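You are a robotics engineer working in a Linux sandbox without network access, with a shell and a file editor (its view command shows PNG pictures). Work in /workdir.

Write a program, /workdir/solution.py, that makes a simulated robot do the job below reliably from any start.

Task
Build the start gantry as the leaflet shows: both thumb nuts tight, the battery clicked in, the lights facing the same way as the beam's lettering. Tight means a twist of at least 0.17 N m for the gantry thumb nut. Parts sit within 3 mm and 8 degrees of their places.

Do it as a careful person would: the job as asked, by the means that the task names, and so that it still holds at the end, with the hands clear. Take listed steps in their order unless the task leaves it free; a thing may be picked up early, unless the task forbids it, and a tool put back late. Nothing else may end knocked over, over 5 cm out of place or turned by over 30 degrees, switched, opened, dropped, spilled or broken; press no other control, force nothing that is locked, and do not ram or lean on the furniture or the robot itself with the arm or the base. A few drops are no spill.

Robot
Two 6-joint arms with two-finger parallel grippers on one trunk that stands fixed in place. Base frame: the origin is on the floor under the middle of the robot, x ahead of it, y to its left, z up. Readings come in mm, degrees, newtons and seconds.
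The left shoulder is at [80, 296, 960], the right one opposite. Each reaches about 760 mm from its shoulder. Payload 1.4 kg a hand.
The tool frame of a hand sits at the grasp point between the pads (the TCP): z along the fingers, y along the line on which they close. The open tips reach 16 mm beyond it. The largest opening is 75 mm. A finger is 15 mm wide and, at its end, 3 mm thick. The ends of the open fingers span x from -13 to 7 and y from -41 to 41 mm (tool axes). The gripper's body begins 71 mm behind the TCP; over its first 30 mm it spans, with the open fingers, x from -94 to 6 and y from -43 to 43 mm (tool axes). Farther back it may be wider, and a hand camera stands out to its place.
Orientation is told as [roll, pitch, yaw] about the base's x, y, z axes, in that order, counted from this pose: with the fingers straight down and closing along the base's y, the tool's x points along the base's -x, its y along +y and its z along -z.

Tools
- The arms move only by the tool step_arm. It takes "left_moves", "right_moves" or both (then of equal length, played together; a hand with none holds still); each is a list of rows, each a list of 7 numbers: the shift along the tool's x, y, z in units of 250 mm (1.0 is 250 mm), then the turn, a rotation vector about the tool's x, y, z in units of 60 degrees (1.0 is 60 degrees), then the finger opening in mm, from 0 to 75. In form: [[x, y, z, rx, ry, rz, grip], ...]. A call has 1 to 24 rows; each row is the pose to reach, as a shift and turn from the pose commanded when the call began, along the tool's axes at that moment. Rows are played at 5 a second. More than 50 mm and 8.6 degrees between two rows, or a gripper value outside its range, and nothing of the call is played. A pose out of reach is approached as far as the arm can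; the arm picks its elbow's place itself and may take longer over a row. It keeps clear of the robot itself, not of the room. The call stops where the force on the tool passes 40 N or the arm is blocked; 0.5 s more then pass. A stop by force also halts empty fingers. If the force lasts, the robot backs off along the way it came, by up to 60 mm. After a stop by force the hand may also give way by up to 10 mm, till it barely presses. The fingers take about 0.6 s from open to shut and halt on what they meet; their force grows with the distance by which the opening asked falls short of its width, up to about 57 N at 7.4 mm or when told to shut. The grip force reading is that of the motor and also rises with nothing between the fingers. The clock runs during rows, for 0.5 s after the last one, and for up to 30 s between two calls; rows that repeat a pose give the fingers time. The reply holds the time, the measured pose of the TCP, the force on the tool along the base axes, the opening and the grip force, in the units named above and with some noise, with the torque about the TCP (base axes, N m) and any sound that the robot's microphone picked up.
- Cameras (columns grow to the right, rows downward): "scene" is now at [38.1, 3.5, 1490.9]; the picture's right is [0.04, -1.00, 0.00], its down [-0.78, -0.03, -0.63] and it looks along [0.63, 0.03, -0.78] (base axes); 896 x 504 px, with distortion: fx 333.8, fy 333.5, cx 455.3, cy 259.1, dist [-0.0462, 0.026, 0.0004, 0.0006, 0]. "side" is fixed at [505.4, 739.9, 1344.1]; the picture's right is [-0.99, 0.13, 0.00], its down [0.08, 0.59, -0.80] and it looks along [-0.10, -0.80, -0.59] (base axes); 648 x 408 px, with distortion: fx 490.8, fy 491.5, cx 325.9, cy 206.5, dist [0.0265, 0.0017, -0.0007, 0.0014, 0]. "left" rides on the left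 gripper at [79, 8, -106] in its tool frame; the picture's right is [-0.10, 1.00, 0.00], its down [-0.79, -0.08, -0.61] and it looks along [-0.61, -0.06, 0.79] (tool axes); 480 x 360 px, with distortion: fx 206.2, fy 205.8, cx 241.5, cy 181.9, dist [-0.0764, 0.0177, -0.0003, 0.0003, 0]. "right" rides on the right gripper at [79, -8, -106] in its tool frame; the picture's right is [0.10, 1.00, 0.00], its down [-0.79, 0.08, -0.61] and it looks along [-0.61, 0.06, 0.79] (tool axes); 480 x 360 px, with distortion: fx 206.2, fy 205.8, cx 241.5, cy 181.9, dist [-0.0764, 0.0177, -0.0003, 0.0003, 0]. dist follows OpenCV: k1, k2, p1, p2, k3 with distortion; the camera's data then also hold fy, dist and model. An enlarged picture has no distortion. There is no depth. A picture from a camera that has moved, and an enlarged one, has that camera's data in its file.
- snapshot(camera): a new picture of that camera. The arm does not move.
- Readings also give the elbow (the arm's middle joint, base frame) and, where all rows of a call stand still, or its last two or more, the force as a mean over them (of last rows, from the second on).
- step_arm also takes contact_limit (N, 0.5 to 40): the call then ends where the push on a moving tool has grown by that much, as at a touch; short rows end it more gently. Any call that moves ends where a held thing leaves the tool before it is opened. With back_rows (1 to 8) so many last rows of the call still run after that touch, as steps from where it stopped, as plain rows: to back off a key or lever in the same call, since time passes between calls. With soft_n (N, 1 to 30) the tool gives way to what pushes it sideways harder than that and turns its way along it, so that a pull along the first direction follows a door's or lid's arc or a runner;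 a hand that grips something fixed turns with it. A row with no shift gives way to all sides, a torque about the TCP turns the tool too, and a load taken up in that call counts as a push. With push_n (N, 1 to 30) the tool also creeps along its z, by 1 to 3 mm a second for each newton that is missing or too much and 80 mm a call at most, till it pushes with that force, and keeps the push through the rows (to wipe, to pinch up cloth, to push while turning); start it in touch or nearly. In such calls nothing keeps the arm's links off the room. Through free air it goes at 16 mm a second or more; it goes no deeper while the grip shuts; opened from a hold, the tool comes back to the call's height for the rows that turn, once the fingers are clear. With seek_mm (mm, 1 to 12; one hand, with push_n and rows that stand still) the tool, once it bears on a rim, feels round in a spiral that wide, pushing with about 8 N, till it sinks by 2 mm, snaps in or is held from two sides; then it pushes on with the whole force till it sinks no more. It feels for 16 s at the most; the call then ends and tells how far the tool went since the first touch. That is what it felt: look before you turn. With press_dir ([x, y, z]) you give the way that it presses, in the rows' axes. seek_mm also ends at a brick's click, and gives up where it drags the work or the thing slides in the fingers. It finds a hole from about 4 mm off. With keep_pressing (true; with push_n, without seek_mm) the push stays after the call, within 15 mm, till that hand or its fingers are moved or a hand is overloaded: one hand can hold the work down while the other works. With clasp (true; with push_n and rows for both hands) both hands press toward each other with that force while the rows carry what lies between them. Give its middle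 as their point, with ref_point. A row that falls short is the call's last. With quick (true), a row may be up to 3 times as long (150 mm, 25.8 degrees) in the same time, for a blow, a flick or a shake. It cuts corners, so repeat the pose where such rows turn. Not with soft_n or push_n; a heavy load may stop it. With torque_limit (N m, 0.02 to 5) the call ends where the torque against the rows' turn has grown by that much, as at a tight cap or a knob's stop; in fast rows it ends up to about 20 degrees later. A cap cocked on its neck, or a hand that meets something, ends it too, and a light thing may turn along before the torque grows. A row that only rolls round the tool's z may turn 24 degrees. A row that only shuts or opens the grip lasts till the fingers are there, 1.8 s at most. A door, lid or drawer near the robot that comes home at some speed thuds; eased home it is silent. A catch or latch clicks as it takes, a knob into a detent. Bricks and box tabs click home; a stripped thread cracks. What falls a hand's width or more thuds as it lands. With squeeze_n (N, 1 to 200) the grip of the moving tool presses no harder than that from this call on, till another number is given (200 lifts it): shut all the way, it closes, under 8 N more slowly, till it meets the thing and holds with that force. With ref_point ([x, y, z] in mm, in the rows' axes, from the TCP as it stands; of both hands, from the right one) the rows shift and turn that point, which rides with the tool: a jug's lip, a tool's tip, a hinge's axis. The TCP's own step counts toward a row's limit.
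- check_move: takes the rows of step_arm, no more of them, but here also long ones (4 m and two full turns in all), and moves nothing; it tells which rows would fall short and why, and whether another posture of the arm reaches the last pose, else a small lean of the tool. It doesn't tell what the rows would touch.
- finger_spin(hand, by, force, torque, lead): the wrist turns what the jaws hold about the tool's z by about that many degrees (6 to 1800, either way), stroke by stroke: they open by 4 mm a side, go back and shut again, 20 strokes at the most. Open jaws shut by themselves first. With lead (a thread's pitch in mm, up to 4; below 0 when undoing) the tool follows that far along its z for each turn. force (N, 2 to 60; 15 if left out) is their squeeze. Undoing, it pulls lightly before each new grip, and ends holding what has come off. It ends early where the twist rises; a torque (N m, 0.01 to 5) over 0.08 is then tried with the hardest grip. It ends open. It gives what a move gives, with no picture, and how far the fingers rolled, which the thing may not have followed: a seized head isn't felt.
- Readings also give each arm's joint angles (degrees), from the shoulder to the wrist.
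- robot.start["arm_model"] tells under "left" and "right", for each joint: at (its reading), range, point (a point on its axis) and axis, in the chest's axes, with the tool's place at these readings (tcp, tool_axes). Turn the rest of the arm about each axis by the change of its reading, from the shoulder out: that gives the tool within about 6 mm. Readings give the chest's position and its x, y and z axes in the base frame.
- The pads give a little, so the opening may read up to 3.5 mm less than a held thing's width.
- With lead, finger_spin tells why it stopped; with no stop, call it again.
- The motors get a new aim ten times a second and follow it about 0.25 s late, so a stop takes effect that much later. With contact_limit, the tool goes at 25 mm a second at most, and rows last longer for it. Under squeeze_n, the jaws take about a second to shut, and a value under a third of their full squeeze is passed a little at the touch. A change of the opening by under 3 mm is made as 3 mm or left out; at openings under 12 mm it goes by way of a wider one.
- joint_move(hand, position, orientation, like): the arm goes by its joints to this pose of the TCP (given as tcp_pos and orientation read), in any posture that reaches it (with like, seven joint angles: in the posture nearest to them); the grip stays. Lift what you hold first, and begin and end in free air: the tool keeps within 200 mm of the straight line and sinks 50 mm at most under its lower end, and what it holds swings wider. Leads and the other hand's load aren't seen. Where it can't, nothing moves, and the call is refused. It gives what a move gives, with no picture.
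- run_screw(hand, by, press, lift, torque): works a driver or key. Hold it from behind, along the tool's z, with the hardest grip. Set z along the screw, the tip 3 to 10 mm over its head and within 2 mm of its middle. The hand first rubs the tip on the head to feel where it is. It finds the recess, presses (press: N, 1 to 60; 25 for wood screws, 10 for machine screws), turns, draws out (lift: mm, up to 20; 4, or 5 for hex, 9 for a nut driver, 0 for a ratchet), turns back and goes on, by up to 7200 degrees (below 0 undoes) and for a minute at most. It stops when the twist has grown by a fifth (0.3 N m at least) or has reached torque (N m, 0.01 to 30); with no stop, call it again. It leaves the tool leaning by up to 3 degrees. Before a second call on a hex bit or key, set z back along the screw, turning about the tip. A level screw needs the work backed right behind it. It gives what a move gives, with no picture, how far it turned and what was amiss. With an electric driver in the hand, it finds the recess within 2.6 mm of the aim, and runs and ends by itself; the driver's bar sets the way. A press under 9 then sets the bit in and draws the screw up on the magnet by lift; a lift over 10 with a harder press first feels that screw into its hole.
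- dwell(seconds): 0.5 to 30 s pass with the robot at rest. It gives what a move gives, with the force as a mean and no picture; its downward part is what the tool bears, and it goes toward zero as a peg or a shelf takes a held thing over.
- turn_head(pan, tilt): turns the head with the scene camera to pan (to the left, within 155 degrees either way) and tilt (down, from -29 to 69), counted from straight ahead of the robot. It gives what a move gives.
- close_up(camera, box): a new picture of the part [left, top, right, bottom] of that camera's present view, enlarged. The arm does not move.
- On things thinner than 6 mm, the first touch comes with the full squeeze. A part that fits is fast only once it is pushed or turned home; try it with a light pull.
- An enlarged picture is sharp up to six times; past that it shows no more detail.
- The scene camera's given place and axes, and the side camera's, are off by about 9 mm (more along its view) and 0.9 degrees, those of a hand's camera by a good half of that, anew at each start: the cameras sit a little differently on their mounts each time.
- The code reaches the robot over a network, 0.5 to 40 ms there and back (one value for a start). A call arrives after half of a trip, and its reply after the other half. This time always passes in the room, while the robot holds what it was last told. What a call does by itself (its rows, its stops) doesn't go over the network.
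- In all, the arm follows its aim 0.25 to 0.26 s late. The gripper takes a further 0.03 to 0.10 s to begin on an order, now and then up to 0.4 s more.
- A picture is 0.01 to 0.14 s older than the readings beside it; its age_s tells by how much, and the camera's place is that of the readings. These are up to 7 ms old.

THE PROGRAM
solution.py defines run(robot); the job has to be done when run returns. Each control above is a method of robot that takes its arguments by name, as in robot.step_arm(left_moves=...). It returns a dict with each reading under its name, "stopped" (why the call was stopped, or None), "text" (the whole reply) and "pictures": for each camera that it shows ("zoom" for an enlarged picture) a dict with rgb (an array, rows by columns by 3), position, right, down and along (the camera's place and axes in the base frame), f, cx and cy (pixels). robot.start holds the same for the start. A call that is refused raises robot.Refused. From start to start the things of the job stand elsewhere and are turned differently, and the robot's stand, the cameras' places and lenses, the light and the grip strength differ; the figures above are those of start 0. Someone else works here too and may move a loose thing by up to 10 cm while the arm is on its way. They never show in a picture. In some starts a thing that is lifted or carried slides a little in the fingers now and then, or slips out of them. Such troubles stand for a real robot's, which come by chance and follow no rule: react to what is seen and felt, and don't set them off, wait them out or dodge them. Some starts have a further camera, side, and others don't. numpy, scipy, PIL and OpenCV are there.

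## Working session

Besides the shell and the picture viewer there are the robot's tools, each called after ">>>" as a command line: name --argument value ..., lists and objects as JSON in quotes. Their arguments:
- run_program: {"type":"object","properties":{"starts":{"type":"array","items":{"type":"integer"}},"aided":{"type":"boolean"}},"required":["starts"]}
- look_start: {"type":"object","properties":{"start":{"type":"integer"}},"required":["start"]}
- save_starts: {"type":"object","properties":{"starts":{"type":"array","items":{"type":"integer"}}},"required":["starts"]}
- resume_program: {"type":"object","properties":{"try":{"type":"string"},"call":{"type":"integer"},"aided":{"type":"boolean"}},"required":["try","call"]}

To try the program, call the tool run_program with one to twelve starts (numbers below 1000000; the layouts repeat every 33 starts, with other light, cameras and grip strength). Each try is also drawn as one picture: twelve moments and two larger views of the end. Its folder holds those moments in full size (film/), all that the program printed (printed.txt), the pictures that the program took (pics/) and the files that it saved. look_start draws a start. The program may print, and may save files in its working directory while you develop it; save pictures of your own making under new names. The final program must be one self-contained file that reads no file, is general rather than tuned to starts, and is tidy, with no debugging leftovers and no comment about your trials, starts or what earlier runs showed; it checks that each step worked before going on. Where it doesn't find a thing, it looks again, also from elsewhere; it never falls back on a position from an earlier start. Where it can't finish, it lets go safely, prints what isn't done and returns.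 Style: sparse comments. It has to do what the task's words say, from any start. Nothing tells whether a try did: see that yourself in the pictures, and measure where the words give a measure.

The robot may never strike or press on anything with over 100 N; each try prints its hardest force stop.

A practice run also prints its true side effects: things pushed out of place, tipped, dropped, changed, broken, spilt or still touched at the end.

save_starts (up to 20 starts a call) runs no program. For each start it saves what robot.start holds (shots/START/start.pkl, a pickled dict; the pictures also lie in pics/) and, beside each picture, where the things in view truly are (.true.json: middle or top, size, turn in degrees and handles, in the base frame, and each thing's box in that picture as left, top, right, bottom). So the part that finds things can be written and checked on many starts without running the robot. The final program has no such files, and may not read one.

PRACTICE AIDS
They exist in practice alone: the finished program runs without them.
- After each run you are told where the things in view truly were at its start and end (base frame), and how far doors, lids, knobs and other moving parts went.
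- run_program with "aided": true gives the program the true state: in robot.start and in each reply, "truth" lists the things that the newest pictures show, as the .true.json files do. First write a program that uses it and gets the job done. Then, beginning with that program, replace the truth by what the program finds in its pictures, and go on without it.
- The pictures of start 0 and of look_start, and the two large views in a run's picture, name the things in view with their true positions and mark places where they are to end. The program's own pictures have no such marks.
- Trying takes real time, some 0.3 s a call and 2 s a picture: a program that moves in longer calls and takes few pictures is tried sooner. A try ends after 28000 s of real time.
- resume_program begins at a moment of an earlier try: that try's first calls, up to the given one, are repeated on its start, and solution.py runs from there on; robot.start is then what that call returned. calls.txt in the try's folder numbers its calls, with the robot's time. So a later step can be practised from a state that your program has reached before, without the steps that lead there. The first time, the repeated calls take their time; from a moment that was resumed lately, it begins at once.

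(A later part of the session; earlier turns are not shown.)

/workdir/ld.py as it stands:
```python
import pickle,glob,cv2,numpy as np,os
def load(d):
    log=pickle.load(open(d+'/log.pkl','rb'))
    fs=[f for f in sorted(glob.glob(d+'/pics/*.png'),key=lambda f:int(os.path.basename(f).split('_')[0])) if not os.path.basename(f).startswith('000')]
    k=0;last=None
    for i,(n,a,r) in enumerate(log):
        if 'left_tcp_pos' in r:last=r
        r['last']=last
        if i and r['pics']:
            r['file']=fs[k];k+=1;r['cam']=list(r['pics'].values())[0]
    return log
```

```bash
cd /workdir && cat src/g_plan.py
```

```text
# ---------------------------------------------------------------- room to move

FINGER = np.array([(16, -4.65, 2.7), (2.4, -16.9, 5.15), (-11, -29.7, 7.6), (-45, -56, 21.7), (-62, -80, 25)])
BODY = np.array([(-44, 0, z, 33) for z in (-110, -140, -170)] + [(90, 0, -118, 24), (60, 0, -125, 14), (35, 0, -128, 14),
                                                                  (10, 0, -130, 14)], float)
LIMBS = ((1, (0, 0, 264), 50), (2, (80, 0, 50), 45), (2, (160, 0, 60), 42), (3, (0, 0, 0), 45), (3, (35, 0, 55), 38),
         (3, (74, 0, 20), 38), (3, (74, 0, 68), 36))


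@functools.lru_cache(32)
def hand_balls(width):
    """Balls that fill the hand, as x, y, z and radius in the tool's frame; the fingers' come first."""
    balls = []
    for z, n in ((14.6, 3), (8.5, 3), (2.4, 4), (-4, 4), (-11, 4), (-21, 4), (-32, 4), (-45, 3)):
        back, thick = (np.interp(z, FINGER[::-1, 0], FINGER[::-1, k]) for k in (1, 2))
        balls += [(x, side * (width + thick) / 2, z, thick / 2) for side in (1, -1)
                  for x in np.linspace(back + thick / 2, 6.5 - thick / 2, n)]
    half = max(43, width / 2 + 25) - 16
    balls += [(x, y, -76, 20) for x in np.linspace(-77, -11, 4) for y in np.linspace(-half, half, 4)]
    return np.vstack([balls, BODY])


FINGER_BALLS = 58


def arm_balls(hand, q, width, load=np.zeros((0, 4))):
    """The middles and radii of the balls that fill an arm and its load, for one set of joint angles or for many."""
    frames, own = links(hand, q), np.vstack([hand_balls(round(width)), load])
    P = own[:, :3] @ frames[6][..., :3, :3].swapaxes(-1, -2) + frames[6][..., None, :3, 3]
    limbs = np.stack([frames[j][..., :3, :3] @ np.array(p, float) + frames[j][..., :3, 3] for j, p, _ in LIMBS], -2)
    return np.concatenate([P, limbs], -2), np.r_[own[:, 3], [r for _, _, r in LIMBS]]


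class Balls:
    """An arm as something that hides things."""

    def __init__(self, P, radii):
        self.P, self.radii = P[::2], np.maximum(radii[::2], 5) + 6
        self.centre = (P.min(0) + P.max(0)) / 2
        self.reach = np.linalg.norm(P - self.centre, axis=1).max() + 50

    def hides(self, points, eye):
        rays, d = points - eye, self.P - eye
        lengths = (rays ** 2).sum(1)[:, None]
        along = rays @ d.T
        t = np.clip(along / lengths, 0, 1)
        return ((d ** 2).sum(1) - 2 * t * along + t * t * lengths < self.radii ** 2).any(1)


ROBOT_BLOCKS = [(tf((-75, 0, 446)), np.array([225, 400, 447.0])), (tf((-20, 0, 1250)), np.array([90, 110, 360.0]))]


def block_distance(P, T, half):
    d = abs((P - T[:3, 3]) @ T[:3, :3]) - half
    d, inside = np.maximum(d, 0), np.minimum(np.maximum(np.maximum(d[..., 0], d[..., 1]), d[..., 2]), 0)
    return np.sqrt(np.einsum('...i,...i', d, d)) + inside


def shape_balls(shape, T):
    """Balls that hold a shape's blocks, in the frame in which it has the pose T."""
    balls = []
    for B, half in shape.blocks:
        pitch = max(np.sort(half)[1], 6) if np.sort(half)[0] > 4 else 6
        counts = np.maximum(np.round(half / pitch), 1).astype(int)
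        cells = itertools.product(*(((np.arange(n) + 0.5) / n * 2 - 1) * h for n, h in zip(counts, half)))
        balls += [np.r_[apply(T @ B, p), 0.8 * np.linalg.norm(half / counts)] for p in cells]
    return np.array(balls)


class World:
    """What one arm has to keep clear of, in the robot's frame."""

    def __init__(self, eyes, hand, layout, other_q=None):
        belief, other = eyes.belief, eyes.arms[OTHER[hand]]
        self.hand, self.back = hand, inv(belief.pose('robot'))
        self.table = self.back @ belief.pose('table')
        self.other = arm_balls(other.hand, other.q if other_q is None else other_q, other.width)
        self.things = []
        for name, T in layout:
            shape, T = eyes.shape(name), self.back @ T
            corners = apply(T, shape.corners)
            self.things.append((corners.min(0), corners.max(0), 5 * (name == 'leaflet'),
                                [(T @ B, half) for B, half in shape.blocks]))

    def clearance(self, q, width, load=np.zeros((0, 4)), enough=25):
        """For each set of joint angles, the millimetres to spare; the fingers need least and may go near the table."""
        P, radii = arm_balls(self.hand, q, width, load)
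        radii = radii + np.r_[[0] * FINGER_BALLS, [4] * (len(radii) - FINGER_BALLS - len(LIMBS) - len(load)),
                              [0] * len(load), [8] * len(LIMBS)]
        x, y, z = np.moveaxis((P - self.table[:3, 3]) @ self.table[:3, :3], -1, 0)
        z = z - radii
        z[:, :FINGER_BALLS] = np.minimum(5 * z[:, :FINGER_BALLS] - 6, z[:, :FINGER_BALLS] + 6)
        spare = np.minimum(np.minimum(np.minimum(-x, y) - radii - 5, z), enough).ravel()
        P, radii = P.reshape(-1, 3), np.tile(radii, len(q))
        x, y, z, span = *P.T, radii + enough
        robot = [((-300, -400, 0), (150, 400, 1600), 8, ROBOT_BLOCKS)]
        for lo, hi, margin, blocks in self.things + robot:
            near = np.nonzero((z - span < hi[2]) & (x - span < hi[0]) & (x + span > lo[0]) & (y - span < hi[1])
                              & (y + span > lo[1]))[0]
            for T, half in blocks if len(near) else ():
                spare[near] = np.minimum(spare[near], block_distance(P[near], T, half) - radii[near] - margin)
        Q, sizes = self.other
        near = np.nonzero((y - span < Q[:, 1].max() + 70) & (y + span > Q[:, 1].min() - 70))[0]
        if len(near):
            spare[near] = np.minimum(spare[near], (cdist(P[near], Q[::2]) - sizes[::2]).min(1) - radii[near] - 20)
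        return spare.reshape(len(q), -1).min(1)

    def cost(self, poses, width, rise=30, rough=False, slack=0):
        """What it costs to hold the tool at each pose, to back out of it and to rise from it; infinite if it can't."""
        poses = self.back @ poses
        cost, left = np.full(len(poses), np.inf), np.nonzero(poses[:, 2, 2] < 0.3)[0]
        moves = [(0, 0)] + [(40, 0), (0, rise), (20, 0), (0, rise / 3), (0, rise * 2 / 3)][:0 if rough else 3 + 2 * (rise > 50)]
        joints, spare, angles = np.full(len(poses), 99.0), np.full(len(poses), 12.0), []
        for back, up in moves:
            angles.append(np.zeros((len(poses), 6)))
            angles[-1][left] = ik(self.hand, raised(poses[left], up) @ tf((0, 0, -back)))
            joints[left] = np.minimum(joints[left], room(angles[-1][left]) - 5 * rough + slack)
            left = left[joints[left] > 2.5]
        for q in angles if not rough else ():
            if len(left):
                spare[left] = np.minimum(spare[left], self.clearance(q[left], width, enough=12) + slack)
                left = left[spare[left] > 0.8]
        cost[left] = 5 / (joints[left] - 1) + 3 / spare[left] + 0.5 * (1 + poses[left, 2, 2])
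        return cost

    def route(self, start, end, width, load=np.zeros((0, 4))):
        """Joint angles to pass on a clear way between two postures."""
        ends = self.clearance(np.array([start, end]), width, load)
        places = fk(self.hand, np.array([start, end]))[:, :3, 3]

        def shortfall(q):
            away = cdist(fk(self.hand, q)[:, :3, 3], places) + 60 * cdist(q, [start, end])
            return np.minimum((ends - 1.5 - 0.1 * abs(ends) + 0.14 * away).min(1), 20) - self.clearance(q, width, load)

        def clear(a, b):
            return shortfall(np.linspace(a, b, 3 + int(np.abs(b - a) @ JOINT_ARMS / 22))[1:-1]).max() <= 0

        if clear(start, end):
            return [end]
        random = np.random.default_rng(0)
        trees = [[[start]], [[end]]]
        for spread in np.geomspace(0.12, 0.9, 14):
            share = random.uniform(-0.1, 1.1, (40, 1)).clip(0, 1)
            vias = start + share * (end - start) + spread * (random.normal(size=(40, 6)) * (0.5, 0.5, 0.6, 1, 0.7, 0.8)
                                                             - (0, 0.5, 0.3, -0.6, 0, 0))
            vias = vias[room(vias) > 1]
            vias = vias[shortfall(vias) <= -2] if len(vias) else vias
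            for via in sorted(vias, key=lambda v: (abs(v - start) + abs(v - end)) @ JOINT_ARMS)[:10]:
                joined = []
                for tree in trees:
                    nearest = sorted(tree[1:], key=lambda path: abs(path[-1] - via) @ JOINT_ARMS)[:2]
                    joined += [path for path in [next((p for p in tree[:1] + nearest if clear(p[-1], via)), None)] if path]
                    if joined and joined[-1][0] is tree[0][0]:
                        tree.append(joined[-1] + [via])
                if len(joined) == 2:
                    return joined[0][1:] + [via] + joined[1][::-1]
        raise Trouble(f'no clear way was found for the {self.hand} arm')


JOINT_ARMS = np.array([450, 450, 400, 250, 170, 110.0])


# ---------------------------------------------------------------- grasps

OPENING = 14
PAD = np.array([(x, 0, z) for z in np.arange(-13, 16, 2.0) for x in np.arange(-29.5, 6, 2.0)
                if x > np.interp(z, FINGER[::-1, 0], FINGER[::-1, 1])])


class Grasps:
    """The ways to pinch a thing: the tool's pose in its frame, the width between the fingers, and a cost."""

    def __init__(self, thing):
        found = []
        for axis, low, high, points in thing.pinches:
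            width, flat = high[axis] - low[axis] + 2, [k for k in range(3) if k != axis]
            signs = (1,) if len(thing.twins) > 1 else (1, -1)
            for sign, angle, point, depth in itertools.product(signs, range(0, 360, 15), points, (11, 7, 2, -5)):
                y = sign * np.eye(3)[axis]
                z = -np.eye(3)[flat[1]]
                R = np.c_[np.cross(y, z), y, z] @ ry(angle * RAD)
                G = tf(point, R) @ tf((max(0, 2.5 - 0.3 * depth), 0, -depth))
                on = apply(G, PAD)[:, flat]
                area = 4 * ((on > np.array(low)[flat]) & (on < np.array(high)[flat])).all(1).sum()
                if area >= 60 and self.fits(thing.shape, G, width):
                    found.append((G, width, 90 / min(area, 320)))
        self.poses, self.widths, self.costs = (np.array(a) for a in zip(*found))

    @staticmethod
    def fits(shape, G, width):
        for opening, back, least in ((0, 0, -0.5), (OPENING, 0, 2), (OPENING, 15, 2), (OPENING, 30, 2)):
            balls = hand_balls(round(width + opening))
            P = apply(G @ tf((0, 0, -back)), balls[:, :3])
            radii = balls[:, 3] + 4 * (np.arange(len(balls)) >= FINGER_BALLS)
            if min((block_distance(P, T, half) - radii).min() for T, half in shape.blocks) < least:
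                return False
        return True

    def table(self, world, poses, rise=30, only=None, rough=False):
        """The cost of each grasp on the thing at each of these poses."""
        cost = np.full((len(poses), len(self.poses)), np.inf)
        for width in np.unique(self.widths):
            which = np.nonzero((self.widths == width) & (True if only is None else only))[0]
            tools = (np.array(poses)[:, None] @ self.poses[which]).reshape(-1, 4, 4)
            cost[:, which] = world.cost(tools, width + OPENING, rise, rough).reshape(len(poses), -1)
        return cost

    def above_table(self, T):
        """Which grasps keep the hand above the table."""
        balls = hand_balls(40)
        tools = T @ self.poses
        return (tools[:, 2, :3] @ balls[:, :3].T + tools[:, 2, 3:] - balls[:, 3]).min(1) > TABLE + 1.2


def plan(worlds, thing, grasps, start, goals, rise, rests, now=None):
    """The first move that leads to a goal: hand, grasp, the twin that it takes, and where to put the thing down first.

    `rests` gives the poses in which it may be put down, by tilt. With the worlds as they are `now`, a first move is
    made in those, and has to end on the table."""
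    twins = start @ thing.twins
    picks = {hand: grasps.table(world, twins) + grasps.costs for hand, world in (now or worlds).items()}
    first = np.array([picks[hand].min(0) for hand in worlds])
    last = np.array([grasps.table(world, goals, rise).min(0) for world in worlds.values()])
    if not (np.isfinite(first).any() and np.isfinite(last).any()):
        return None

    def move(cost, stop):
        h, g = np.unravel_index(cost.argmin(), cost.shape)
        hand = list(worlds)[h]
        return Move(hand, g, thing.twins[picks[hand][:, g].argmin()], stop, cost.min())

    best = move(first + last + (np.inf if now else 0), None)
    if best.cost < first.min() + last.min() + REGRASP:
        return best
    stops, extra, costs = [], [], []
    for poses, tippy in rests():
        twins = poses[:, None] @ thing.twins
        rough = [[grasps.table(world, twins[:, k], only=grasps.above_table(twins[0, k]), rough=True)
                  for k in range(len(thing.twins))] for world in worlds.values()]
        stops, extra, costs = stops + list(poses), extra + list(tippy), costs + [np.min(rough, axis=1)]
    if not stops:
        return best if np.isfinite(best.cost) else None
    costs, extra, checked = np.concatenate(costs, axis=1), np.array(extra) + REGRASP, set()
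    for _ in range(80):
        onward, then = last, []
        for _ in range(2):
            then.append((costs + (onward + grasps.costs)[:, None]).min((0, 2)) + extra)
            onward = np.minimum(last, (costs + then[-1][:, None]).min(1))
        total = costs + first[:, None] + then[-1][:, None]
        n = total.min((0, 2)).argmin()
        if total.min() >= best.cost:
            break
        h, g = np.unravel_index((costs[:, n] + onward + grasps.costs).argmin(), last.shape)
        unchecked = ({n} | ({(costs[h, :, g] + then[0]).argmin()} if onward[h, g] < last[h, g] else set())) - checked
        if not unchecked:
            return move(total[:, n], stops[n])
        for k in unchecked:
            costs[:, k] = [grasps.table(world, stops[k] @ thing.twins).min(0) for world in worlds.values()]
        checked |= unchecked
    return best if np.isfinite(best.cost) else None


REGRASP = 2.0
Move = collections.namedtuple('Move', 'hand grasp twin stop cost')
```

```bash
cd /workdir && cat src/h_job.py
```

```text
# ---------------------------------------------------------------- handling

PARKED = {hand: np.array([22 * side, -25, 30, 70, 0, 0]) * RAD for hand, side in SIDE.items()}
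GAZE = np.array([-math.sin(25 * RAD), 0, math.cos(25 * RAD)])
SCENERY = ('leaflet', 'rack')
FIRM = 200


def backed_off(T, distance):
    return T @ tf((0, 0, -distance))


def nearest_twin(thing, T, wanted):
    """The symmetry by which a pose comes nearest to another."""
    return max(thing.twins, key=lambda S: np.trace(wanted[:3, :3].T @ T[:3, :3] @ S[:3, :3]))


class Hands:
    """Finds, picks up, carries and puts down the things."""

    def __init__(self, robot):
        self.robot, self.belief, self.things = robot, Belief(), all_things()
        self.arms = {hand: Arm(robot, self.belief, hand) for hand in SIDE}
        self.eyes = Eyes(robot, self.belief, self.arms, self.things)
        self.grasps = {name: Grasps(thing) for name, thing in self.things.items() if thing.pinches}
        self.balls = {name: shape_balls(thing.shape, tf()) for name, thing in self.things.items()}

    def pose(self, name):
        return self.belief.pose(name)

    def held(self, hand):
        return next((name for name in self.eyes.known if self.belief.parent[name] == hand), None)

    def loose(self):
        return [name for name in self.eyes.known if name in self.grasps and self.belief.parent[name] is None]

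    def layout(self, *without):
        return [(name, self.pose(name)) for name in self.eyes.known
                if name not in without and self.belief.parent[name] not in SIDE]

    def world(self, hand, *without):
        return World(self.eyes, hand, self.layout(*without))

    def worlds(self, layout):
        return {hand: World(self.eyes, hand, layout, PARKED[OTHER[hand]]) for hand in SIDE}

    def elbow_room(self, name, poses, layout, edges=True):
        """How far a thing would keep from the others and from the table's edges, at each of these poses."""
        balls = self.balls[name]
        P = balls[:, :3] @ poses[:, :3, :3].swapaxes(1, 2) + poses[:, None, :3, 3]
        x, y, _ = np.moveaxis(apply(inv(self.pose('table')), P), -1, 0)
        spare = np.min([-x - 20, x + TABLE_DEPTH, y - 20, TABLE_WIDTH - y - 20], axis=0) + (0 if edges else 1e3)
        for other, T in layout:
            for B, half in self.things[other].shape.blocks:
                spare = np.minimum(spare, block_distance(P, T @ B, half))
        return (spare - balls[:, 3]).min(1)

    def rests(self, name, layout):
        """Free poses in which to put a thing down, tilt by tilt, with what each costs."""
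        thing = self.things[name]
        grid = lifted(list(itertools.product(range(240, 561, 20), range(-440, 441, 20))), 0)
        remote = np.hypot(grid[:, 0] - 380, np.maximum(abs(grid[:, 1]) - 60, 0) / 2)
        for (R, period), tippy in zip(thing.rests, thing.tippy):
            poses, costs = [], []
            for yaw in range(0, period, 30) if tippy < np.inf else ():
                options = np.tile(resting(thing.shape, rz(yaw * RAD) @ R, (0, 0)), (len(grid), 1, 1))
                options[:, :3, 3] += grid
                if not yaw or np.ptp((thing.shape.corners @ R.T)[:, :2], axis=0).max() > 42:
                    spare = self.elbow_room(name, options, layout)
                merit = np.where(spare > 20, np.minimum(spare, 80) - 0.4 * remote, -np.inf)
                for _ in range(12):
                    if merit.max() > -np.inf:
                        k = merit.argmax()
                        poses.append(options[k])
                        costs.append(tippy + 10 / spare[k])
                        merit[np.linalg.norm(grid - grid[k], axis=1) < 75] = -np.inf
            if poses:
                yield np.array(poses), costs

    def travel(self, hand, q, width=None):
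        arm, name = self.arms[hand], self.held(hand)
        load = shape_balls(self.things[name].shape, self.belief.local[name]) if name else np.zeros((0, 4))
        path = self.world(hand).route(arm.q, q, max(arm.width, width or 0), load)
        if width:
            arm.grip = float(width)
        arm.follow(path, 36 if name else 45)

    def park(self, hand):
        if abs(self.arms[hand].q - PARKED[hand]).max() > 8 * RAD:
            self.travel(hand, PARKED[hand])

    def look(self, hand, name, least=0.6):
        camera = hand + ' camera'
        view = self.eyes.picture(camera, self.eyes.corners(name), 6 + 3 * self.eyes.spread(camera, name))
        return self.eyes.measure([view], name, least)

    def viewpoints(self, hand, point, distance, margin):
        """Postures from which the hand's camera sees a point, the easiest first."""
        arm, world = self.arms[hand], self.world(hand)
        poses = np.array([tf(point, rz(way * RAD) @ ry(lean * RAD) @ rz(roll * RAD) @ OVER)
                          for way in range(0, 360, 30) for lean in (10, 30, 50) for roll in range(0, 360, 30)])
        poses = poses @ tf(-MOUNT - distance * GAZE)
        q = arm.solve(poses)
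        cameras = (poses @ tf(MOUNT))[:, :3, 3]
        good = (room(q) > 6) & (cameras[:, 2] - point[2] > 0.6 * distance)
        good[good] = world.clearance(q[good], arm.width, enough=margin + 1) > margin if good.any() else []
        for name, T in self.layout():
            good[good] = ~self.things[name].shape.hides(apply(inv(T), cameras[good]), apply(inv(T), point + (0, 0, 25)))
        return sorted(q[good], key=lambda q: abs(q - arm.q) @ JOINT_ARMS + 2000 / room(q))

    def missing(self):
        return [name for name in self.things if name not in self.eyes.known]

    def review(self, view):
        """Forgets the things that a picture shows to be gone, and searches it for all that are missing."""
        for name in self.loose():
            if self.eyes.gone(view, name):
                self.note(f'{name} seems gone in {view.camera}')  #D
                self.eyes.known.remove(name)
        for name in self.missing():
            if view.camera == SCENE or name in self.grasps:
                self.eyes.find(view, name)

    def survey(self):
        self.review(self.eyes.overview())

    def search(self, wanted):
        """Looks for missing things: with the head's camera, and then with the hands' from place to place."""
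        for hand in SIDE:
            self.park(hand)
        self.survey()
        places = [np.array([x, y, TABLE]) for y in (130, 380, -130, -380) for x in (540, 330)]
        while places and set(wanted) & set(self.missing()):
            last = [self.pose(name)[:3, 3] for name in wanted if name in self.missing() and name in self.belief.local]
            point = places.pop(int(cdist(places, last).min(1).argmin()) if last else 0)
            hand = 'left' if point[1] > 0 else 'right'
            self.park(OTHER[hand])
            for q in self.viewpoints(hand, point, 320, 45)[:1]:
                self.travel(hand, q, 60)
                self.look(hand, 'base', 0.68)
                self.review(self.eyes.picture(hand + ' camera'))

    def calibrate(self, hand):
        """Learns where the hand's camera sits and how the joints misread, from the fingers and from the base."""
        arm, taken = self.arms[hand], []
        self.park(OTHER[hand])
        for along in (40, 0, 80, 40, 0):
            point = self.pose('base')[:3, 3] + (0, along * SIDE[hand], 10)
            options = self.viewpoints(hand, point, 290, 20 if taken else 45)[:25]
            if options:
                self.travel(hand, max(options, key=lambda q: min([abs(q - t)[2:].sum() for t in taken], default=0)), 60)
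                self.eyes.check_fingers(hand)
                if self.look(hand, 'base', least=0.68):
                    taken.append(arm.q)
            if len(taken) == 3:
                return
        if not taken:
            raise Trouble(f'the {hand} camera did not make out the base')

    def recognise(self, hand, name):
        """Makes sure of how a loose thing lies, from close by. Returns whether it lies about as believed."""
        thing, camera, before = self.things[name], hand + ' camera', self.pose(name)
        span = 6 + 2.5 * self.eyes.spread(camera, name)
        view = self.eyes.picture(camera, self.eyes.corners(name), span + 10)
        seen = self.eyes.identify(view, name, apply(before, thing.spine.mean(0)), span, before)
        seen = seen._replace(pose=seen.pose @ nearest_twin(thing, seen.pose, before))
        good = seen.backed > 0.62 and seen.coloured > 0.1
        if good and np.linalg.norm(gap(seen.pose, before)[3:]) > 25 * RAD:
            self.eyes.lay(camera, name, seen)
            return False
        found = self.eyes.measure([view], name, start=seen.pose if good else None)
        if found is False:
            self.eyes.known.remove(name)
            if not self.eyes.find(self.eyes.picture(camera), name):
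                self.eyes.phantoms.append((name, apply(before, thing.shape.centre)))
        return found is not False

    def approach(self, hand, name, G, width):
        """Brings the open fingers round a thing, looking at it on the way."""
        arm, world, tool = self.arms[hand], self.world(hand), self.pose(name) @ G
        hovers = arm.solve(np.array([raised(backed_off(tool, back), up) for back, up in ((85, 10), (40, 45), (60, 0), (40, 0))]))
        self.travel(hand, next((q for q in hovers if room(q) > 2 and world.clearance(q[None], width)[0] > 8), hovers[-1]), width)
        if name in self.loose() and not self.recognise(hand, name):
            raise Changed(f'the {name} does not lie as expected')
        self.review(self.eyes.picture(hand + ' camera'))
        if name not in self.loose():
            self.look(hand, 'base')
        for back in (24, 0):
            tool = self.pose(name) @ G
            if name not in self.eyes.known or np.isinf(self.world(hand, name).cost(tool[None], width, 10, slack=1)[0]):
                raise Changed(f'the {name} is not free to be taken so')
            arm.line(*([backed_off(tool, 40), backed_off(tool, back)] if back else [raised(tool, 1.5)]))
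            if self.look(hand, name, 0.55) is False:
                raise Trouble(f'the {name} is no longer there')
            if back:
                arm.settle(backed_off(self.pose(name) @ G, back), across=2.5, up=3, tilt=3, yaw=3, tries=2)
        arm.settle(self.pose(name) @ G, across=1.2, up=1.0, tilt=2.5, yaw=3, tries=4)

    def shut(self, hand, name, width, squeeze=FIRM):
        arm = self.arms[hand]
        arm.fingers(0, squeeze_n=squeeze)
        if abs(arm.width - width) > 1.5 or arm.reply[hand + '_finger_force'] < min(0.7 * squeeze, 30):
            arm.fingers(0)
        self.note(f'width {arm.width} of {width} force {arm.reply[hand + "_finger_force"]}') if squeeze == FIRM else 0  #D
        if not width - 4.5 < arm.width < width + 2.5:
            arm.fingers(width + OPENING)
            self.belief.loosen(name, variance((4, 4, 0), (0, 0, 5)))
            raise Trouble(f'the fingers did not shut on the {name}')

    def pick(self, name, move):
        hand, grasps, belief = move.hand, self.grasps[name], self.belief
        arm, G, width = self.arms[hand], grasps.poses[move.grasp], grasps.widths[move.grasp]
        belief.relabel(name, move.twin)
        self.park(OTHER[hand])
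        self.approach(hand, name, G, width + OPENING)
        self.shut(hand, name, width)
        belief.hand_over(name, hand)
        belief.loosen(name, variance((0.7, 3, 0.7), (3, 1.5, 4)), G[:3, 3])
        square = np.cross(belief.local[name][:3, :3] @ G[:3, 1], EY)
        centre = apply(belief.local[name], G[:3, 3])
        squared = tf(centre * (1, 0, 1), turn(square)) @ tf(-centre) @ belief.local[name]
        M = lever(centre - squared[:3, 3])
        belief.observe(hand, name, squared, M.T @ np.linalg.inv(variance((1e3, 0.3, 1e3), (0.6, 1e3, 0.6))) @ M)

    def check_hold(self, hand, name):
        """Measures the thing in the fingers, where it may have slid."""
        arm, about = self.arms[hand], inv(self.belief.local[name])[:3, 3]
        for shift, angle, least in ((0.5, 1, 0.62), (5, 12, 0.52)):
            self.belief.loosen(name, variance((shift, 0.05, shift), (0.1, angle, 0.1)), about)
            if arm.width > 8 and self.look(hand, name, least) is not False:
                return
        if arm.width < 8:
            self.belief.hand_over(name, None)
            self.eyes.known.remove(name)
        raise Trouble(f'the {name} has slipped')

    def withdraw(self, hand):
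        """Backs the open hand out along its fingers, or upward where that is freer."""
        arm, world = self.arms[hand], self.world(hand)
        options = []
        for back, up in ((40, 0), (30, 20), (25, 0), (0, 35), (0, 20), (12, 0)):
            q = arm.solve(np.array([raised(backed_off(arm.pose, back * k), up * k) for k in (0.3, 0.6, 1)]))
            if room(q).min() > -1:
                options.append((min(world.clearance(q, arm.width).min(), 3) - 0.1 * len(options), back, up))
        if options:
            _, back, up = max(options)
            arm.line(raised(backed_off(arm.pose, back), up), speed=12)

    def release(self, hand, name, parent):
        arm, width = self.arms[hand], self.arms[hand].width
        arm.fingers(width + 5)
        self.belief.hand_over(name, parent)
        arm.fingers(width + OPENING)
        self.withdraw(hand)

    def fitness(self, hand, name, poses, rise=30):
        """What it costs to bring the held thing to each of these poses, and to let go of it there."""
        tools = poses @ inv(self.belief.local[name])
        world = World(self.eyes, hand, self.layout(), PARKED[OTHER[hand]])
        return world.cost(tools, self.arms[hand].width + OPENING, rise, slack=2.5)

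    def put_down(self, name, hand, T=None):
        """Puts the held thing down in that pose, or where it can."""
        arm, thing = self.arms[hand], self.things[name]
        options = [(T @ thing.twins, [0] * len(thing.twins))] if T is not None else []
        for poses, extra in itertools.chain(options, [(None, None)]):
            if poses is None:
                poses, extra = (np.concatenate(a) for a in zip(*self.rests(name, self.layout())))
            costs = self.fitness(hand, name, poses) + extra
            if np.isfinite(costs.min()):
                T = poses[costs.argmin()]
                break
        else:
            raise Trouble(f'no place was found to put the {name} down')

        def tool(height):
            return raised(T, height) @ inv(self.belief.local[name])

        self.travel(hand, arm.path([tool(28)])[0])
        self.check_hold(hand, name)
        self.look(hand, 'base', 0.68)
        self.review(self.eyes.picture(hand + ' camera'))
        if self.elbow_room(name, T[None], self.layout(), False)[0] < 5 or np.isinf(self.fitness(hand, name, T[None])[0]):
            raise Changed(f'the place for the {name} is no longer free')
        arm.line(tool(7), speed=8)
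        arm.settle(tool(6), across=5, up=2.5, tilt=1.5, yaw=6, tries=3)
        point = apply(self.belief.local[name], thing.shape.centre)
        for _ in range(3):
            height = self.eyes.corners(name)[:, 2].min() - TABLE
            if arm.sink(np.clip(height + 4, 8, 12), point) < 3 or self.eyes.corners(name)[:, 2].min() - TABLE < -2:
                break
        arm.relax()
        self.note(f'put down at height {self.eyes.corners(name)[:, 2].min() - TABLE:.1f} off {gap(self.pose(name), T) / SC}')  #D
        self.release(hand, name, None)
        self.eyes.lay_as_is(name)
        self.recognise(hand, name)

    def recover(self):
        """Gets both hands clear after a mishap; what is still held stays in the hand."""
        for hand, arm in self.arms.items():
            name = self.held(hand)
            arm.relax()
            if name and arm.width < 8:
                self.belief.hand_over(name, None)
                self.eyes.known.remove(name)
            if not self.held(hand):
                if arm.grip == 0:
                    arm.fingers(arm.width + OPENING)
                if self.world(hand).clearance(arm.q[None], arm.width)[0] < 10:
                    self.withdraw(hand)
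        self.belief.loosen('base', variance((3, 3, 0), (0, 0, 1)))

    def note(self, text):  #D
        print(f'{self.robot.t:5.0f} {text}')  #D
```

```bash
cd /workdir && cat src/i_build.py; cat exp/devtools.py; cat replay.py; cat lg.sh
```

```text
# ---------------------------------------------------------------- building

# A part's parent, the poses that fill its place there, how high above them it begins to enter, and by which points.
Seat = collections.namedtuple('Seat', 'parent poses entry tips')
NUT_SEAT, THREAD_TOP, THREAD_PITCH, NUT_WIDTH = PLATE + TOWER + BEAM, 149.0, 1.0, 25.2
NUT_GRASP = tf((0, 0, 19.5), ry(math.pi))
RODS = (-ROD_X, ROD_X)
CARRY_HEIGHTS = (14, 28, 42, 58)


def all_seats():
    """The seats in the leaflet's order."""
    def at(xs, z, twins=spins(1)):
        return np.vstack([tf((x, 0, z)) @ twins for x in xs])

    middle = np.zeros((1, 3))
    seats = {'tower ' + n: Seat('base', at(RODS, PLATE, spins(4)), ROD_TOP - PLATE, middle) for n in '12'}
    seats['beam'] = Seat('base', at([0], PLATE + TOWER, spins(2)), ROD_TOP - PLATE - TOWER, np.outer(RODS, EX))
    seats.update({'nut ' + n: Seat('base', at(RODS, THREAD_TOP, spins(24)), ROD_TOP - THREAD_TOP, middle) for n in '12'})
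    seats['battery'] = Seat('beam', at([BATTERY_X], BEAM, spins(2)), 7.0, middle)
    for colour in ('red', 'green', 'yellow'):
        seats[colour + ' light'] = Seat('beam', at([LIGHT_X[colour]], BEAM - PEG), PEG, middle)
    seats['flag'] = Seat('beam', at([FLAG_X], BEAM - PEG), PEG, middle)
    return seats


def rod_thing():
    shape = Shape(1e3, 1e3)
    shape.prism(ring(3, 8), 0, ROD_TOP, ANY)
    return Thing(shape.done(), ANY, (0, 0, 0), 1, [], [(1, (-3, -2, 100), (3, 2, 158), [(0, 0, 140)])], spins(24))


def stretch(sites):
    """How far the farther rod stands from the shoulder on its side."""
    rods = sites[:, None, :2, 3] + sites[:, None, :2, 0] * np.array(RODS)[:, None]
    return np.linalg.norm(rods[..., None, :] - [shoulder(hand)[:2] for hand in SIDE], axis=-1).min(2).max(1)


class Builder(Hands):
    """Builds the gantry step by step."""

    def __init__(self, robot):
        super().__init__(robot)
        self.seats, self.fitted, self.site = all_seats(), [], None

    def persist(self, step, *args):
        """Repeats a step after mishaps and changes, till it works or they have been too many."""
        patience, shaken = 12.0, False
        while True:
            try:
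                if shaken:
                    self.recover()
                return step(*args)
            except Trouble as trouble:
                self.note(f'TROUBLE {trouble}')  #D
                patience, shaken = patience - (0.7 if isinstance(trouble, Changed) else 2), True
                if patience < 0:
                    raise

    def get_ready(self):
        for hand, arm in self.arms.items():
            arm.follow([PARKED[hand]])
        self.eyes.face_table()
        self.eyes.find_table(self.eyes.overview())
        self.survey()
        if 'base' in self.missing():
            raise Trouble('the base was not found')
        for hand in SIDE:
            self.calibrate(hand)
        self.search(self.seats)

    def free_seats(self, name):
        taken = [self.belief.local[other][:3, 3] for other in self.fitted if other[:-1] == name[:-1]]
        return np.array([S for S in self.seats[name].poses if all(np.linalg.norm(S[:3, 3] - p) > 50 for p in taken)])

    # ------------------------------------------------------------ a place to build on

    def sweep(self, site, height):
        """The poses that the base passes on its way to a site."""
        start = self.pose('base')
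        return [('base', raised(nudged(start, gap(site, start) * k), height)) for k in np.linspace(0, 1, 5)]

    def choose_site(self):
        """Where the base should stand for the wrists to turn both nuts; the fewer things in the way, the better."""
        if self.pose('base')[1, 0] < 0:
            self.belief.relabel('base', spins(2)[1])
        start = self.pose('base')
        sites = np.array([start] + [tf((x, y, TABLE), rz(yaw * RAD)) for x in range(340, 451, 10)
                                    for y in range(-70, 71, 10) for yaw in range(75, 106, 5)])
        far = stretch(sites)
        cost = (np.maximum(far - 390, 0) / 15 + 50 * (far > 420) + abs(sites[:, 0, 0]) * 6 + np.maximum(380 - sites[:, 0, 3], 0) / 20
                + np.linalg.norm(sites[:, :2, 3] - start[:2, 3], axis=1) / 100)
        cost[1:] += 2.5 + 100 * (self.elbow_room('base', sites[1:], []) < 8)
        for name, T in self.layout('base'):
            P = (apply(T, self.balls[name][:, :3]) - sites[1:, None, :3, 3]) @ sites[1:, :3, :3]
            spare = (block_distance(P, tf(), np.array([150, 35, 150])) - self.balls[name][:, 3]).min(1)
            cost[1:] += (spare < 18) * (100 if name in SCENERY else 2.5) + 0.5 * np.exp(-spare.clip(0) / 40)
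        self.note(f'site {sites[cost.argmin(), :2, 3]} {heading(sites[cost.argmin()]) / RAD:.0f} cost {cost.min():.1f} from {start[:2, 3]}')  #D
        return sites[cost.argmin()]

    def outlook(self, name):
        """The layout as it will be when this part's turn comes, and the poses that the part then has to reach."""
        poses, names = {'base': self.site}, list(self.seats)
        for earlier in names[:names.index(name)]:
            poses[earlier] = poses[self.seats[earlier].parent] @ self.seats[earlier].poses[-(earlier[-1] == '2')]
        goals = poses[self.seats[name].parent] @ self.seats[name].poses
        if name[-1] in '12':
            poses.pop(name[:-1] + '1', None)
            return list(poses.items()) + self.layout('base', *names[:names.index(name) + 1]), goals
        return list(poses.items()) + self.layout('base', *names[:names.index(name) + 1]), goals

    def route_for(self, name, layout, goals, now=None, keep_off=()):
        return plan(self.worlds(layout), self.things[name], self.grasps[name], self.pose(name), goals,
                    self.seats[name].entry + 20, lambda: self.rests(name, layout + list(keep_off)),
                    now and self.worlds(now))

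    def clear_site(self):
        """Moves the parts that lie in the base's way, or that could not be fetched once the gantry stands."""
        moving = np.linalg.norm(gap(self.site, self.pose('base'))) > 3
        way = self.sweep(self.site, CARRY_HEIGHTS[-1]) + [('base', self.site)] if moving else []
        waiting = [name for name in self.seats if name in self.eyes.known]
        for _ in range(3):
            for name in list(waiting):
                layout, goals = self.outlook(name)
                blocking = way and self.elbow_room(name, self.pose(name)[None], way, False)[0] < 12
                later = None if blocking else self.route_for(name, layout, goals)
                if later and later.cost < 12:
                    waiting.remove(name)
                    continue
                now = self.layout(name)
                move = self.route_for(name, layout + now, goals, now, way)
                if move and (not later or move.cost < later.cost + 2):
                    self.note(f'== staging {name} blocking {blocking} later {later and later.cost} {move.hand} {move.cost:.1f} to {move.stop[:3, 3]}')  #D
                    self.transfer(name, move)
                    waiting.remove(name)
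        self.note(f'waiting {waiting}')  #D

    def transfer(self, name, move):
        self.pick(name, move)
        self.lift(move.hand, name)
        self.put_down(name, move.hand, move.stop)

    def lift(self, hand, name):
        self.arms[hand].line(raised(self.arms[hand].pose, 28), speed=10)
        self.check_hold(hand, name)

    def carry_base(self):
        """Takes the base to the site, with a hand at the top of each rod."""
        start, rod = self.pose('base'), rod_thing()
        height = next((h for h in CARRY_HEIGHTS if all(
            self.elbow_room(name, T[None], self.sweep(self.site, h), False)[0] > 9 for name, T in self.layout('base', 'leaflet'))), CARRY_HEIGHTS[-1])
        grasps, worlds = Grasps(rod), self.worlds(self.layout('base'))
        for hand in SIDE:
            self.park(hand)
        for hand, side in SIDE.items():
            twins = tf((ROD_X * side, 0, 0)) @ rod.twins
            cost = grasps.costs + sum(grasps.table(worlds[hand], T @ twins, height + 5) for T in (start, self.site))
            cost += 3 * np.maximum((start @ twins[:, None] @ grasps.poses)[..., 1, 2] * side, 0)
            if np.isinf(cost.min()):
                raise Trouble(f'the {hand} hand finds no hold on the base')
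            twin, grasp = np.unravel_index(cost.argmin(), cost.shape)
            self.approach(hand, 'base', twins[twin] @ grasps.poses[grasp], 22)
        for hand in SIDE:
            self.shut(hand, 'base', 6)
        start = self.pose('base')
        holds, weight = {hand: inv(start) @ arm.pose for hand, arm in self.arms.items()}, dict.fromkeys(SIDE, 4.0)

        def go(a, b, speed):
            n = math.ceil(max(np.linalg.norm(gap(b, a) * (1, 1, 1, 0, 0, 150)) / speed, 1))
            poses = np.array([nudged(a, gap(b, a) * (k + 1) / n) for k in range(n)])
            play({arm: arm.commands(arm.path(poses @ holds[hand]), weight[hand]) for hand, arm in self.arms.items()})
            sag = {hand: (b @ holds[hand] - arm.pose)[2, 3] for hand, arm in self.arms.items()}
            self.note(f'carry sag {sag} weight {weight} off {gap(self.arms["left"].pose, b @ holds["left"]) / SC}')  #D
            if min(arm.width for arm in self.arms.values()) < 3:
                raise Trouble('the base has slipped')
            return sag

        try:
            here = start
            for k in range(4):
                sag = go(here, raised(start, height + k), 5)
                here = raised(start, height + k)
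                if max(sag.values()) < 4:
                    break
                weight = {hand: np.clip(weight[hand] + sag[hand] / 3.5, 0, 10) for hand in SIDE}
            go(here, raised(self.site, height), 14)
            go(raised(self.site, height), raised(self.site, -3), 4)
        finally:
            self.set_base_down(holds)

    def set_base_down(self, holds):
        for force in (3, 5, 0):
            play({arm: ([arm.read + arm.strain(-force * EZ)] * 3, None) for arm in self.arms.values()})
        poses = [arm.pose @ inv(holds[hand]) for hand, arm in self.arms.items()]
        rods = [apply(T, (ROD_X * side, 0, ROD_TOP)) for T, side in zip(poses, SIDE.values())]
        along = rods[0] - rods[1]
        self.belief.put('base', None, tf(np.r_[np.mean(rods, axis=0)[:2], TABLE], rz(math.atan2(along[1], along[0]))),
                        variance((3, 3, 0.3), (0.2, 0.2, 1.2)))
        for arm in self.arms.values():
            arm.fingers(22)
        for hand in SIDE:
            self.withdraw(hand)
            self.look(hand, 'base')
        self.note(f'base off site {gap(self.pose("base"), self.site) / SC}')  #D

    def make_room(self):
        self.free_hands()
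        self.search(self.seats)
        self.site = self.choose_site() if self.site is None else self.site
        self.clear_site()
        if np.linalg.norm(gap(self.site, self.pose('base')) * (1, 1, 1, 0, 0, ROD_X)) > 10:
            self.search(self.seats)
            if any(self.elbow_room(name, self.pose(name)[None], [('base', self.site)], False)[0] < 6 for name in self.loose()):
                self.site = None
                raise Changed('the place for the base is not clear')
            self.carry_base()

    def free_hands(self, but=None):
        for hand in SIDE:
            if self.held(hand) not in (None, but):
                self.put_down(self.held(hand), hand)

    # ------------------------------------------------------------ fitting the parts

    def mount(self, name):
        """Fetches a part, by way of the table where it needs another grasp, and fits it."""
        seat = self.seats[name]
        self.free_hands(name)
        for _ in range(5):
            hand = self.belief.parent[name] if name in self.eyes.known else None
            if hand in SIDE:
                seats = self.free_seats(name)
                costs = self.fitness(hand, name, self.pose(seat.parent) @ seats, seat.entry + 20)
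                if np.isfinite(costs.min()):
                    return self.insert(name, hand, seats[costs.argmin()])
                self.put_down(name, hand)
            self.survey()
            if name not in self.eyes.known:
                self.search([name])
            if name not in self.eyes.known:
                raise Trouble(f'the {name} was not found')
            move = self.route_for(name, self.layout(name), self.pose(seat.parent) @ self.free_seats(name))
            if move is None:
                raise Trouble(f'no way was found to bring the {name} to its place')
            self.note(f'== {name}: {move.hand} cost {move.cost:.1f} tilt {math.acos(-(self.pose(name) @ move.twin @ self.grasps[name].poses[move.grasp])[2, 2]) / RAD:.0f} stop {None if move.stop is None else move.stop[:3, 3]}')  #D
            self.pick(name, move)
            self.lift(move.hand, name)
            if move.stop is not None:
                self.put_down(name, move.hand, move.stop)
        raise Trouble(f'the {name} was not brought into a fit grasp')

    def offset(self, name, S):
        """How a part lies against a seat, in the parent's axes."""
        return gap(inv(self.pose(self.seats[name].parent)) @ self.pose(name), S)

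    def jostle(self):
        self.belief.loosen('base', variance((1, 1, 0.02), (0.02, 0.02, 0.4)))

    def watch(self, camera, name, S):
        """Measures a part and its parent together, close up at the place where they meet."""
        seat, eyes = self.seats[name], self.eyes
        mouths = apply(raised(self.pose(seat.parent) @ S, seat.entry), seat.tips)
        views = [eyes.picture(camera, np.vstack([eyes.corners(name), mouths]), 8)]
        found = eyes.measure(views, name)
        views.insert(0, eyes.picture(camera, eyes.corners(seat.parent), 6))
        return eyes.measure(views, seat.parent) and found

    def insert(self, name, hand, S):
        arm, seat, belief, camera = self.arms[hand], self.seats[name], self.belief, hand + ' camera'

        def tool(height):
            return raised(self.pose(seat.parent) @ S, height) @ inv(belief.local[name])

        def height():
            return self.offset(name, S)[2]

        self.park(OTHER[hand])
        self.travel(hand, arm.path([tool(seat.entry + 20)])[0])
        self.check_hold(hand, name)
        self.look(hand, seat.parent)
        for attempt in range(6):
            arm.line(tool(seat.entry + 5), speed=8)
            tip = belief.local[name][:3, 3]
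            for again in (False, True):
                self.watch(camera, name, S)
                if name == 'beam' or attempt:
                    self.watch(SCENE, name, S)
                arc = jacobian(hand, arm.q, apply(arm.pose, tip))[:3, 1]
                arm.settle(tf(np.r_[3 * arc[:2] / arc[2], 0]) @ tool(seat.entry + 3), tip, across=0.4, tilt=1.2,
                           yaw=0.4 if name == 'beam' else 1.2)
            self.note(f'aligned {self.offset(name, S) / SC} sd {np.sqrt(np.diag(belief.doubt(seat.parent, name))) / SC}')  #D
            arm.sink(11, tip)
            self.note(f'sunk {self.offset(name, S) / SC}')  #D
            if height() > seat.entry - 3.5:
                arm.wiggle(tip, 1.5, 4)
                self.note(f'wiggled {self.offset(name, S) / SC}')  #D
            self.jostle()
            self.watch(camera, name, S)
            self.note(f'seen {self.offset(name, S) / SC}')  #D
            if height() < seat.entry - 3.5:
                break
        else:
            raise Trouble(f'the {name} did not go in')
        for level in (90, 14, 0):
            if level < height() - 8:
                arm.line(tool(level), speed=8)
                self.note(f'lowered {self.offset(name, S) / SC}')  #D
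                self.jostle()
                self.watch(camera, name, S)
        for force in (6, 12, 18, 24, 30) if name == 'battery' else (6,):
            arm.press(force, tip)
            self.note(f'pressed {force} {self.offset(name, S) / SC} {arm.reply[hand + "_contact_force"]}')  #D
        arm.relax()
        self.jostle()
        self.release(hand, name, seat.parent)
        belief.put(name, seat.parent, S, variance((1, 1, 3), (1, 1, 3)))
        self.watch(camera, name, S)
        self.note(f'seated {self.offset(name, S) / SC}')  #D
        self.fitted.append(name)

    # ------------------------------------------------------------ the nuts

    def stroke(self, hand, name):
        """The joint angles of the longest clockwise stroke round a nut, and the grasp that begins it."""
        N = tf(self.pose(name)[:3, 3])
        angles = np.arange(360, -361, -7.8) * RAD
        tools = np.array([N @ tf(R=rz(a)) @ NUT_GRASP for a in angles])
        path = self.arms[hand].solve(tools)
        good = room(path) > 0.5
        good[good] = self.world(hand, name).clearance(path[good], NUT_WIDTH + OPENING) > -2 if good.any() else []
        runs = [list(run) for ok, run in itertools.groupby(range(len(path)), lambda k: good[k]) if ok]
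        run = max(runs, key=len, default=[])
        return tools[run], path[run]

    def screw(self, name):
        hand = max(SIDE, key=lambda hand: len(self.stroke(hand, name)[0]))
        arm, belief, camera = self.arms[hand], self.belief, hand + ' camera'
        S = tf(np.r_[np.sign(belief.local[name][0, 3]) * ROD_X, 0, NUT_SEAT])
        tools, path = self.stroke(hand, name)
        self.note(f'== screw {name} {hand} stroke {7.8 * len(path)}')  #D
        self.park(OTHER[hand])
        self.approach(hand, name, inv(self.pose(name)) @ tools[min(2, len(tools) - 1)], NUT_WIDTH + OPENING)
        turned = 0
        for _ in range(D('strokes', 14)):
            tools, path = self.stroke(hand, name)
            arm.settle(tools[0], across=1.5, up=1.2, tilt=3, yaw=25, tries=2)
            self.shut(hand, name, NUT_WIDTH, 10)
            before = arm.pose
            commands, way = arm.commands(path[1:], -3)
            try:
                arm.send(commands[:-1], way, torque_limit=0.15)
            except Stopped as e:
                self.note(f'stopped {e}')  #D
            lag = ik(hand, arm.aim) - arm.read
            turned += (heading(before) - heading(arm.pose)) % (2 * math.pi) / RAD
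            self.note(f'turned {turned:.0f} off {gap(arm.pose, tools[-1]) / SC} lag {lag / RAD} m {arm.reply[hand + "_moment"]} grip {arm.reply[hand + "_finger_force"]}')  #D
            arm.fingers(NUT_WIDTH + OPENING)
            self.jostle()
            belief.loosen(name, variance((0.1, 0.1, 0.7), (0.2, 0.2, 0)))
            arm.follow(self.stroke(hand, name)[1][::-1][1:], 48)
            self.watch(camera, name, S)
            self.note(f'   nut {self.offset(name, S)[:3]} base {self.pose("base")[:2, 3]} {heading(self.pose("base")) / RAD:.1f}')  #D
        self.withdraw(hand)

    def build(self):
        self.persist(self.get_ready)
        self.persist(self.make_room)
        for name in self.seats:
            self.persist(self.mount, name)
            if name.startswith('nut'):
                self.persist(self.screw, name)
        for hand in SIDE:
            self.park(hand)


import pickle, time, sys, traceback
class Log:
    def __init__(s, robot):
        s.r = robot; s.log = []; s.start = robot.start; s.Refused = robot.Refused; s.t = 0; s.n = 0; s.add('start', {}, robot.start)
    def add(s, n, k, r):
        d = {a: b for a, b in r.items() if a != 'pictures'}
        d['pics'] = {c: {a: b for a, b in p.items() if a != 'rgb'} for c, p in r.get('pictures', {}).items()}
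        s.t = r.get('t', s.t); s.log.append((n, k, d))
    def save(s): pickle.dump(s.log, open('log.pkl', 'wb'))
    def __getattr__(s, n):
        def f(**k):
            try: r = getattr(s.r, n)(**k)
            except s.Refused as e:
                s.add(n, k, {'refused': str(e)}); open('log.txt', 'a').write(f'REFUSED {n} {e}\n'); raise
            s.add(n, k, r)
            odd = [l for l in r.get('text', '').splitlines() if n != 'close_up' and not l.startswith(('t:', 'left', 'right', 'chest', 'head', 'stops so', 'taken', 'stopped in'))]
            if odd or r.get('stopped'): open('log.txt', 'a').write(f'{s.t:5.0f} [{len(s.log)}] SAYS {r.get("stopped")} {odd} {[k for k in r if "sound" in k]}\n'[:300].rstrip() + '\n')
            return r
        return f
np.set_printoptions(precision=2, suppress=True, linewidth=200)
SC = np.array([1, 1, 1, RAD, RAD, RAD])
def _trace(self, views, name, best, blockers, tried=()):
    view = views[0]; im = np.clip(view.image[..., ::-1], 0, 255).astype(np.uint8).copy()
    shape = table_shape() if name == 'table' else self.shape(name)
    e = seen_edges(view, shape, best.pose, blockers, .5)
    if e is not None:
        for (u, v), k in zip(e['uv'], edge_terms(view, e, best.pose, .2)[3]): cv2.circle(im, (int(u*16), int(v*16)), 10, (0,255,0) if k > .5 else (255,0,255), -1, cv2.LINE_AA, 4)
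    n = len(self.robot.log); off = gap(best.pose, self.belief.pose(name)) / SC if name in self.known + list(SIDE) else np.zeros(6)
    text = f'{n} t{self.robot.t:.0f} {view.camera[:5]} {name} b{best.backed:.2f} c{best.coloured:.2f} L{best.length:.0f}'
    cv2.putText(im, text, (2, 13), 0, .45, (0,0,255), 1); cv2.putText(im, str(off.round(1)), (2, 28), 0, .45, (0,0,255), 1)
    self.k = getattr(self, 'k', 0) + 1
    cv2.imwrite(f'f{self.k:03d}_{name.replace(" ", "")}.jpg', im, [cv2.IMWRITE_JPEG_QUALITY, 85])
    open('log.txt', 'a').write(f'      f{self.k:03d} {text} {off.round(1)}{" id" if tried else ""}\n')
def _note(self, text):
    open('log.txt', 'a').write(f'{self.robot.t:5.0f} [{len(self.robot.log)}] {text}\n')
if 'Eyes' in globals(): Eyes.trace = _trace
if 'Hands' in globals(): Hands.note = _note
"""Replays a run's logged replies against its own solution.py (or the current one): rp(dir, hook)"""
import pickle,glob,os,sys,cv2,numpy as np,tempfile
from ld import load
class End(BaseException): pass
class Replay:
    class Refused(Exception): pass
    def __init__(s,d,upto=None):
        s.d=os.path.abspath(d);s.l=load(s.d);s.i=0;s.upto=upto or len(s.l)-1
        s.start=dict(s.l[0][2]);s.start['pictures']={c:dict(p,rgb=cv2.imread(f'{s.d}/pics/000_{c}.png')[...,::-1].copy()) for c,p in s.start['pics'].items()}
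    def __getattr__(s,n):
        def f(**k):
            s.i+=1
            if s.i>s.upto or s.l[s.i][0]!=n: raise End(f'{s.i} {n}')
            r=dict(s.l[s.i][2]);r.pop('last',0)
            if 'refused' in r: raise s.Refused(r['refused'])
            r['pictures']={c:dict(p,rgb=cv2.imread(r['file'])[...,::-1].copy()) for c,p in r['pics'].items()}
            return r
        return f
def rp(d,hook=None,upto=None,code=None):
    r=Replay(d,upto);g={'__name__':'x'};src=open(code or d+'/solution.py').read();exec(compile(src,'solution.py','exec'),g)
    g['Log'].save=lambda s:None
    for c in ('Hands',):
        init=g[c].__init__
        def keep(s,*a,init=init): g['J']=s;init(s,*a)
        g[c].__init__=keep
    if hook: hook(g)
    here=os.getcwd();os.makedirs('/workdir/v/rp',exist_ok=True);os.chdir('/workdir/v/rp');[os.remove(f) for f in glob.glob('*')]
    try: g['run'](r)
    except End as e: print('replay ended at',e)
    finally: os.chdir(here)
    return g
#!/bin/bash
# lg.sh RUN [a]: notes of a run (a = with vision lines)
for d in runs/$1*; do echo "## $d"; if [ -z "$2" ]; then grep -v '^      f' $d/log.txt; else cat $d/log.txt; fi | sed -E 's/ +/ /g; s/\[ /[/g; s/([0-9]\.[0-9])[0-9]/\1/g'; done
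```

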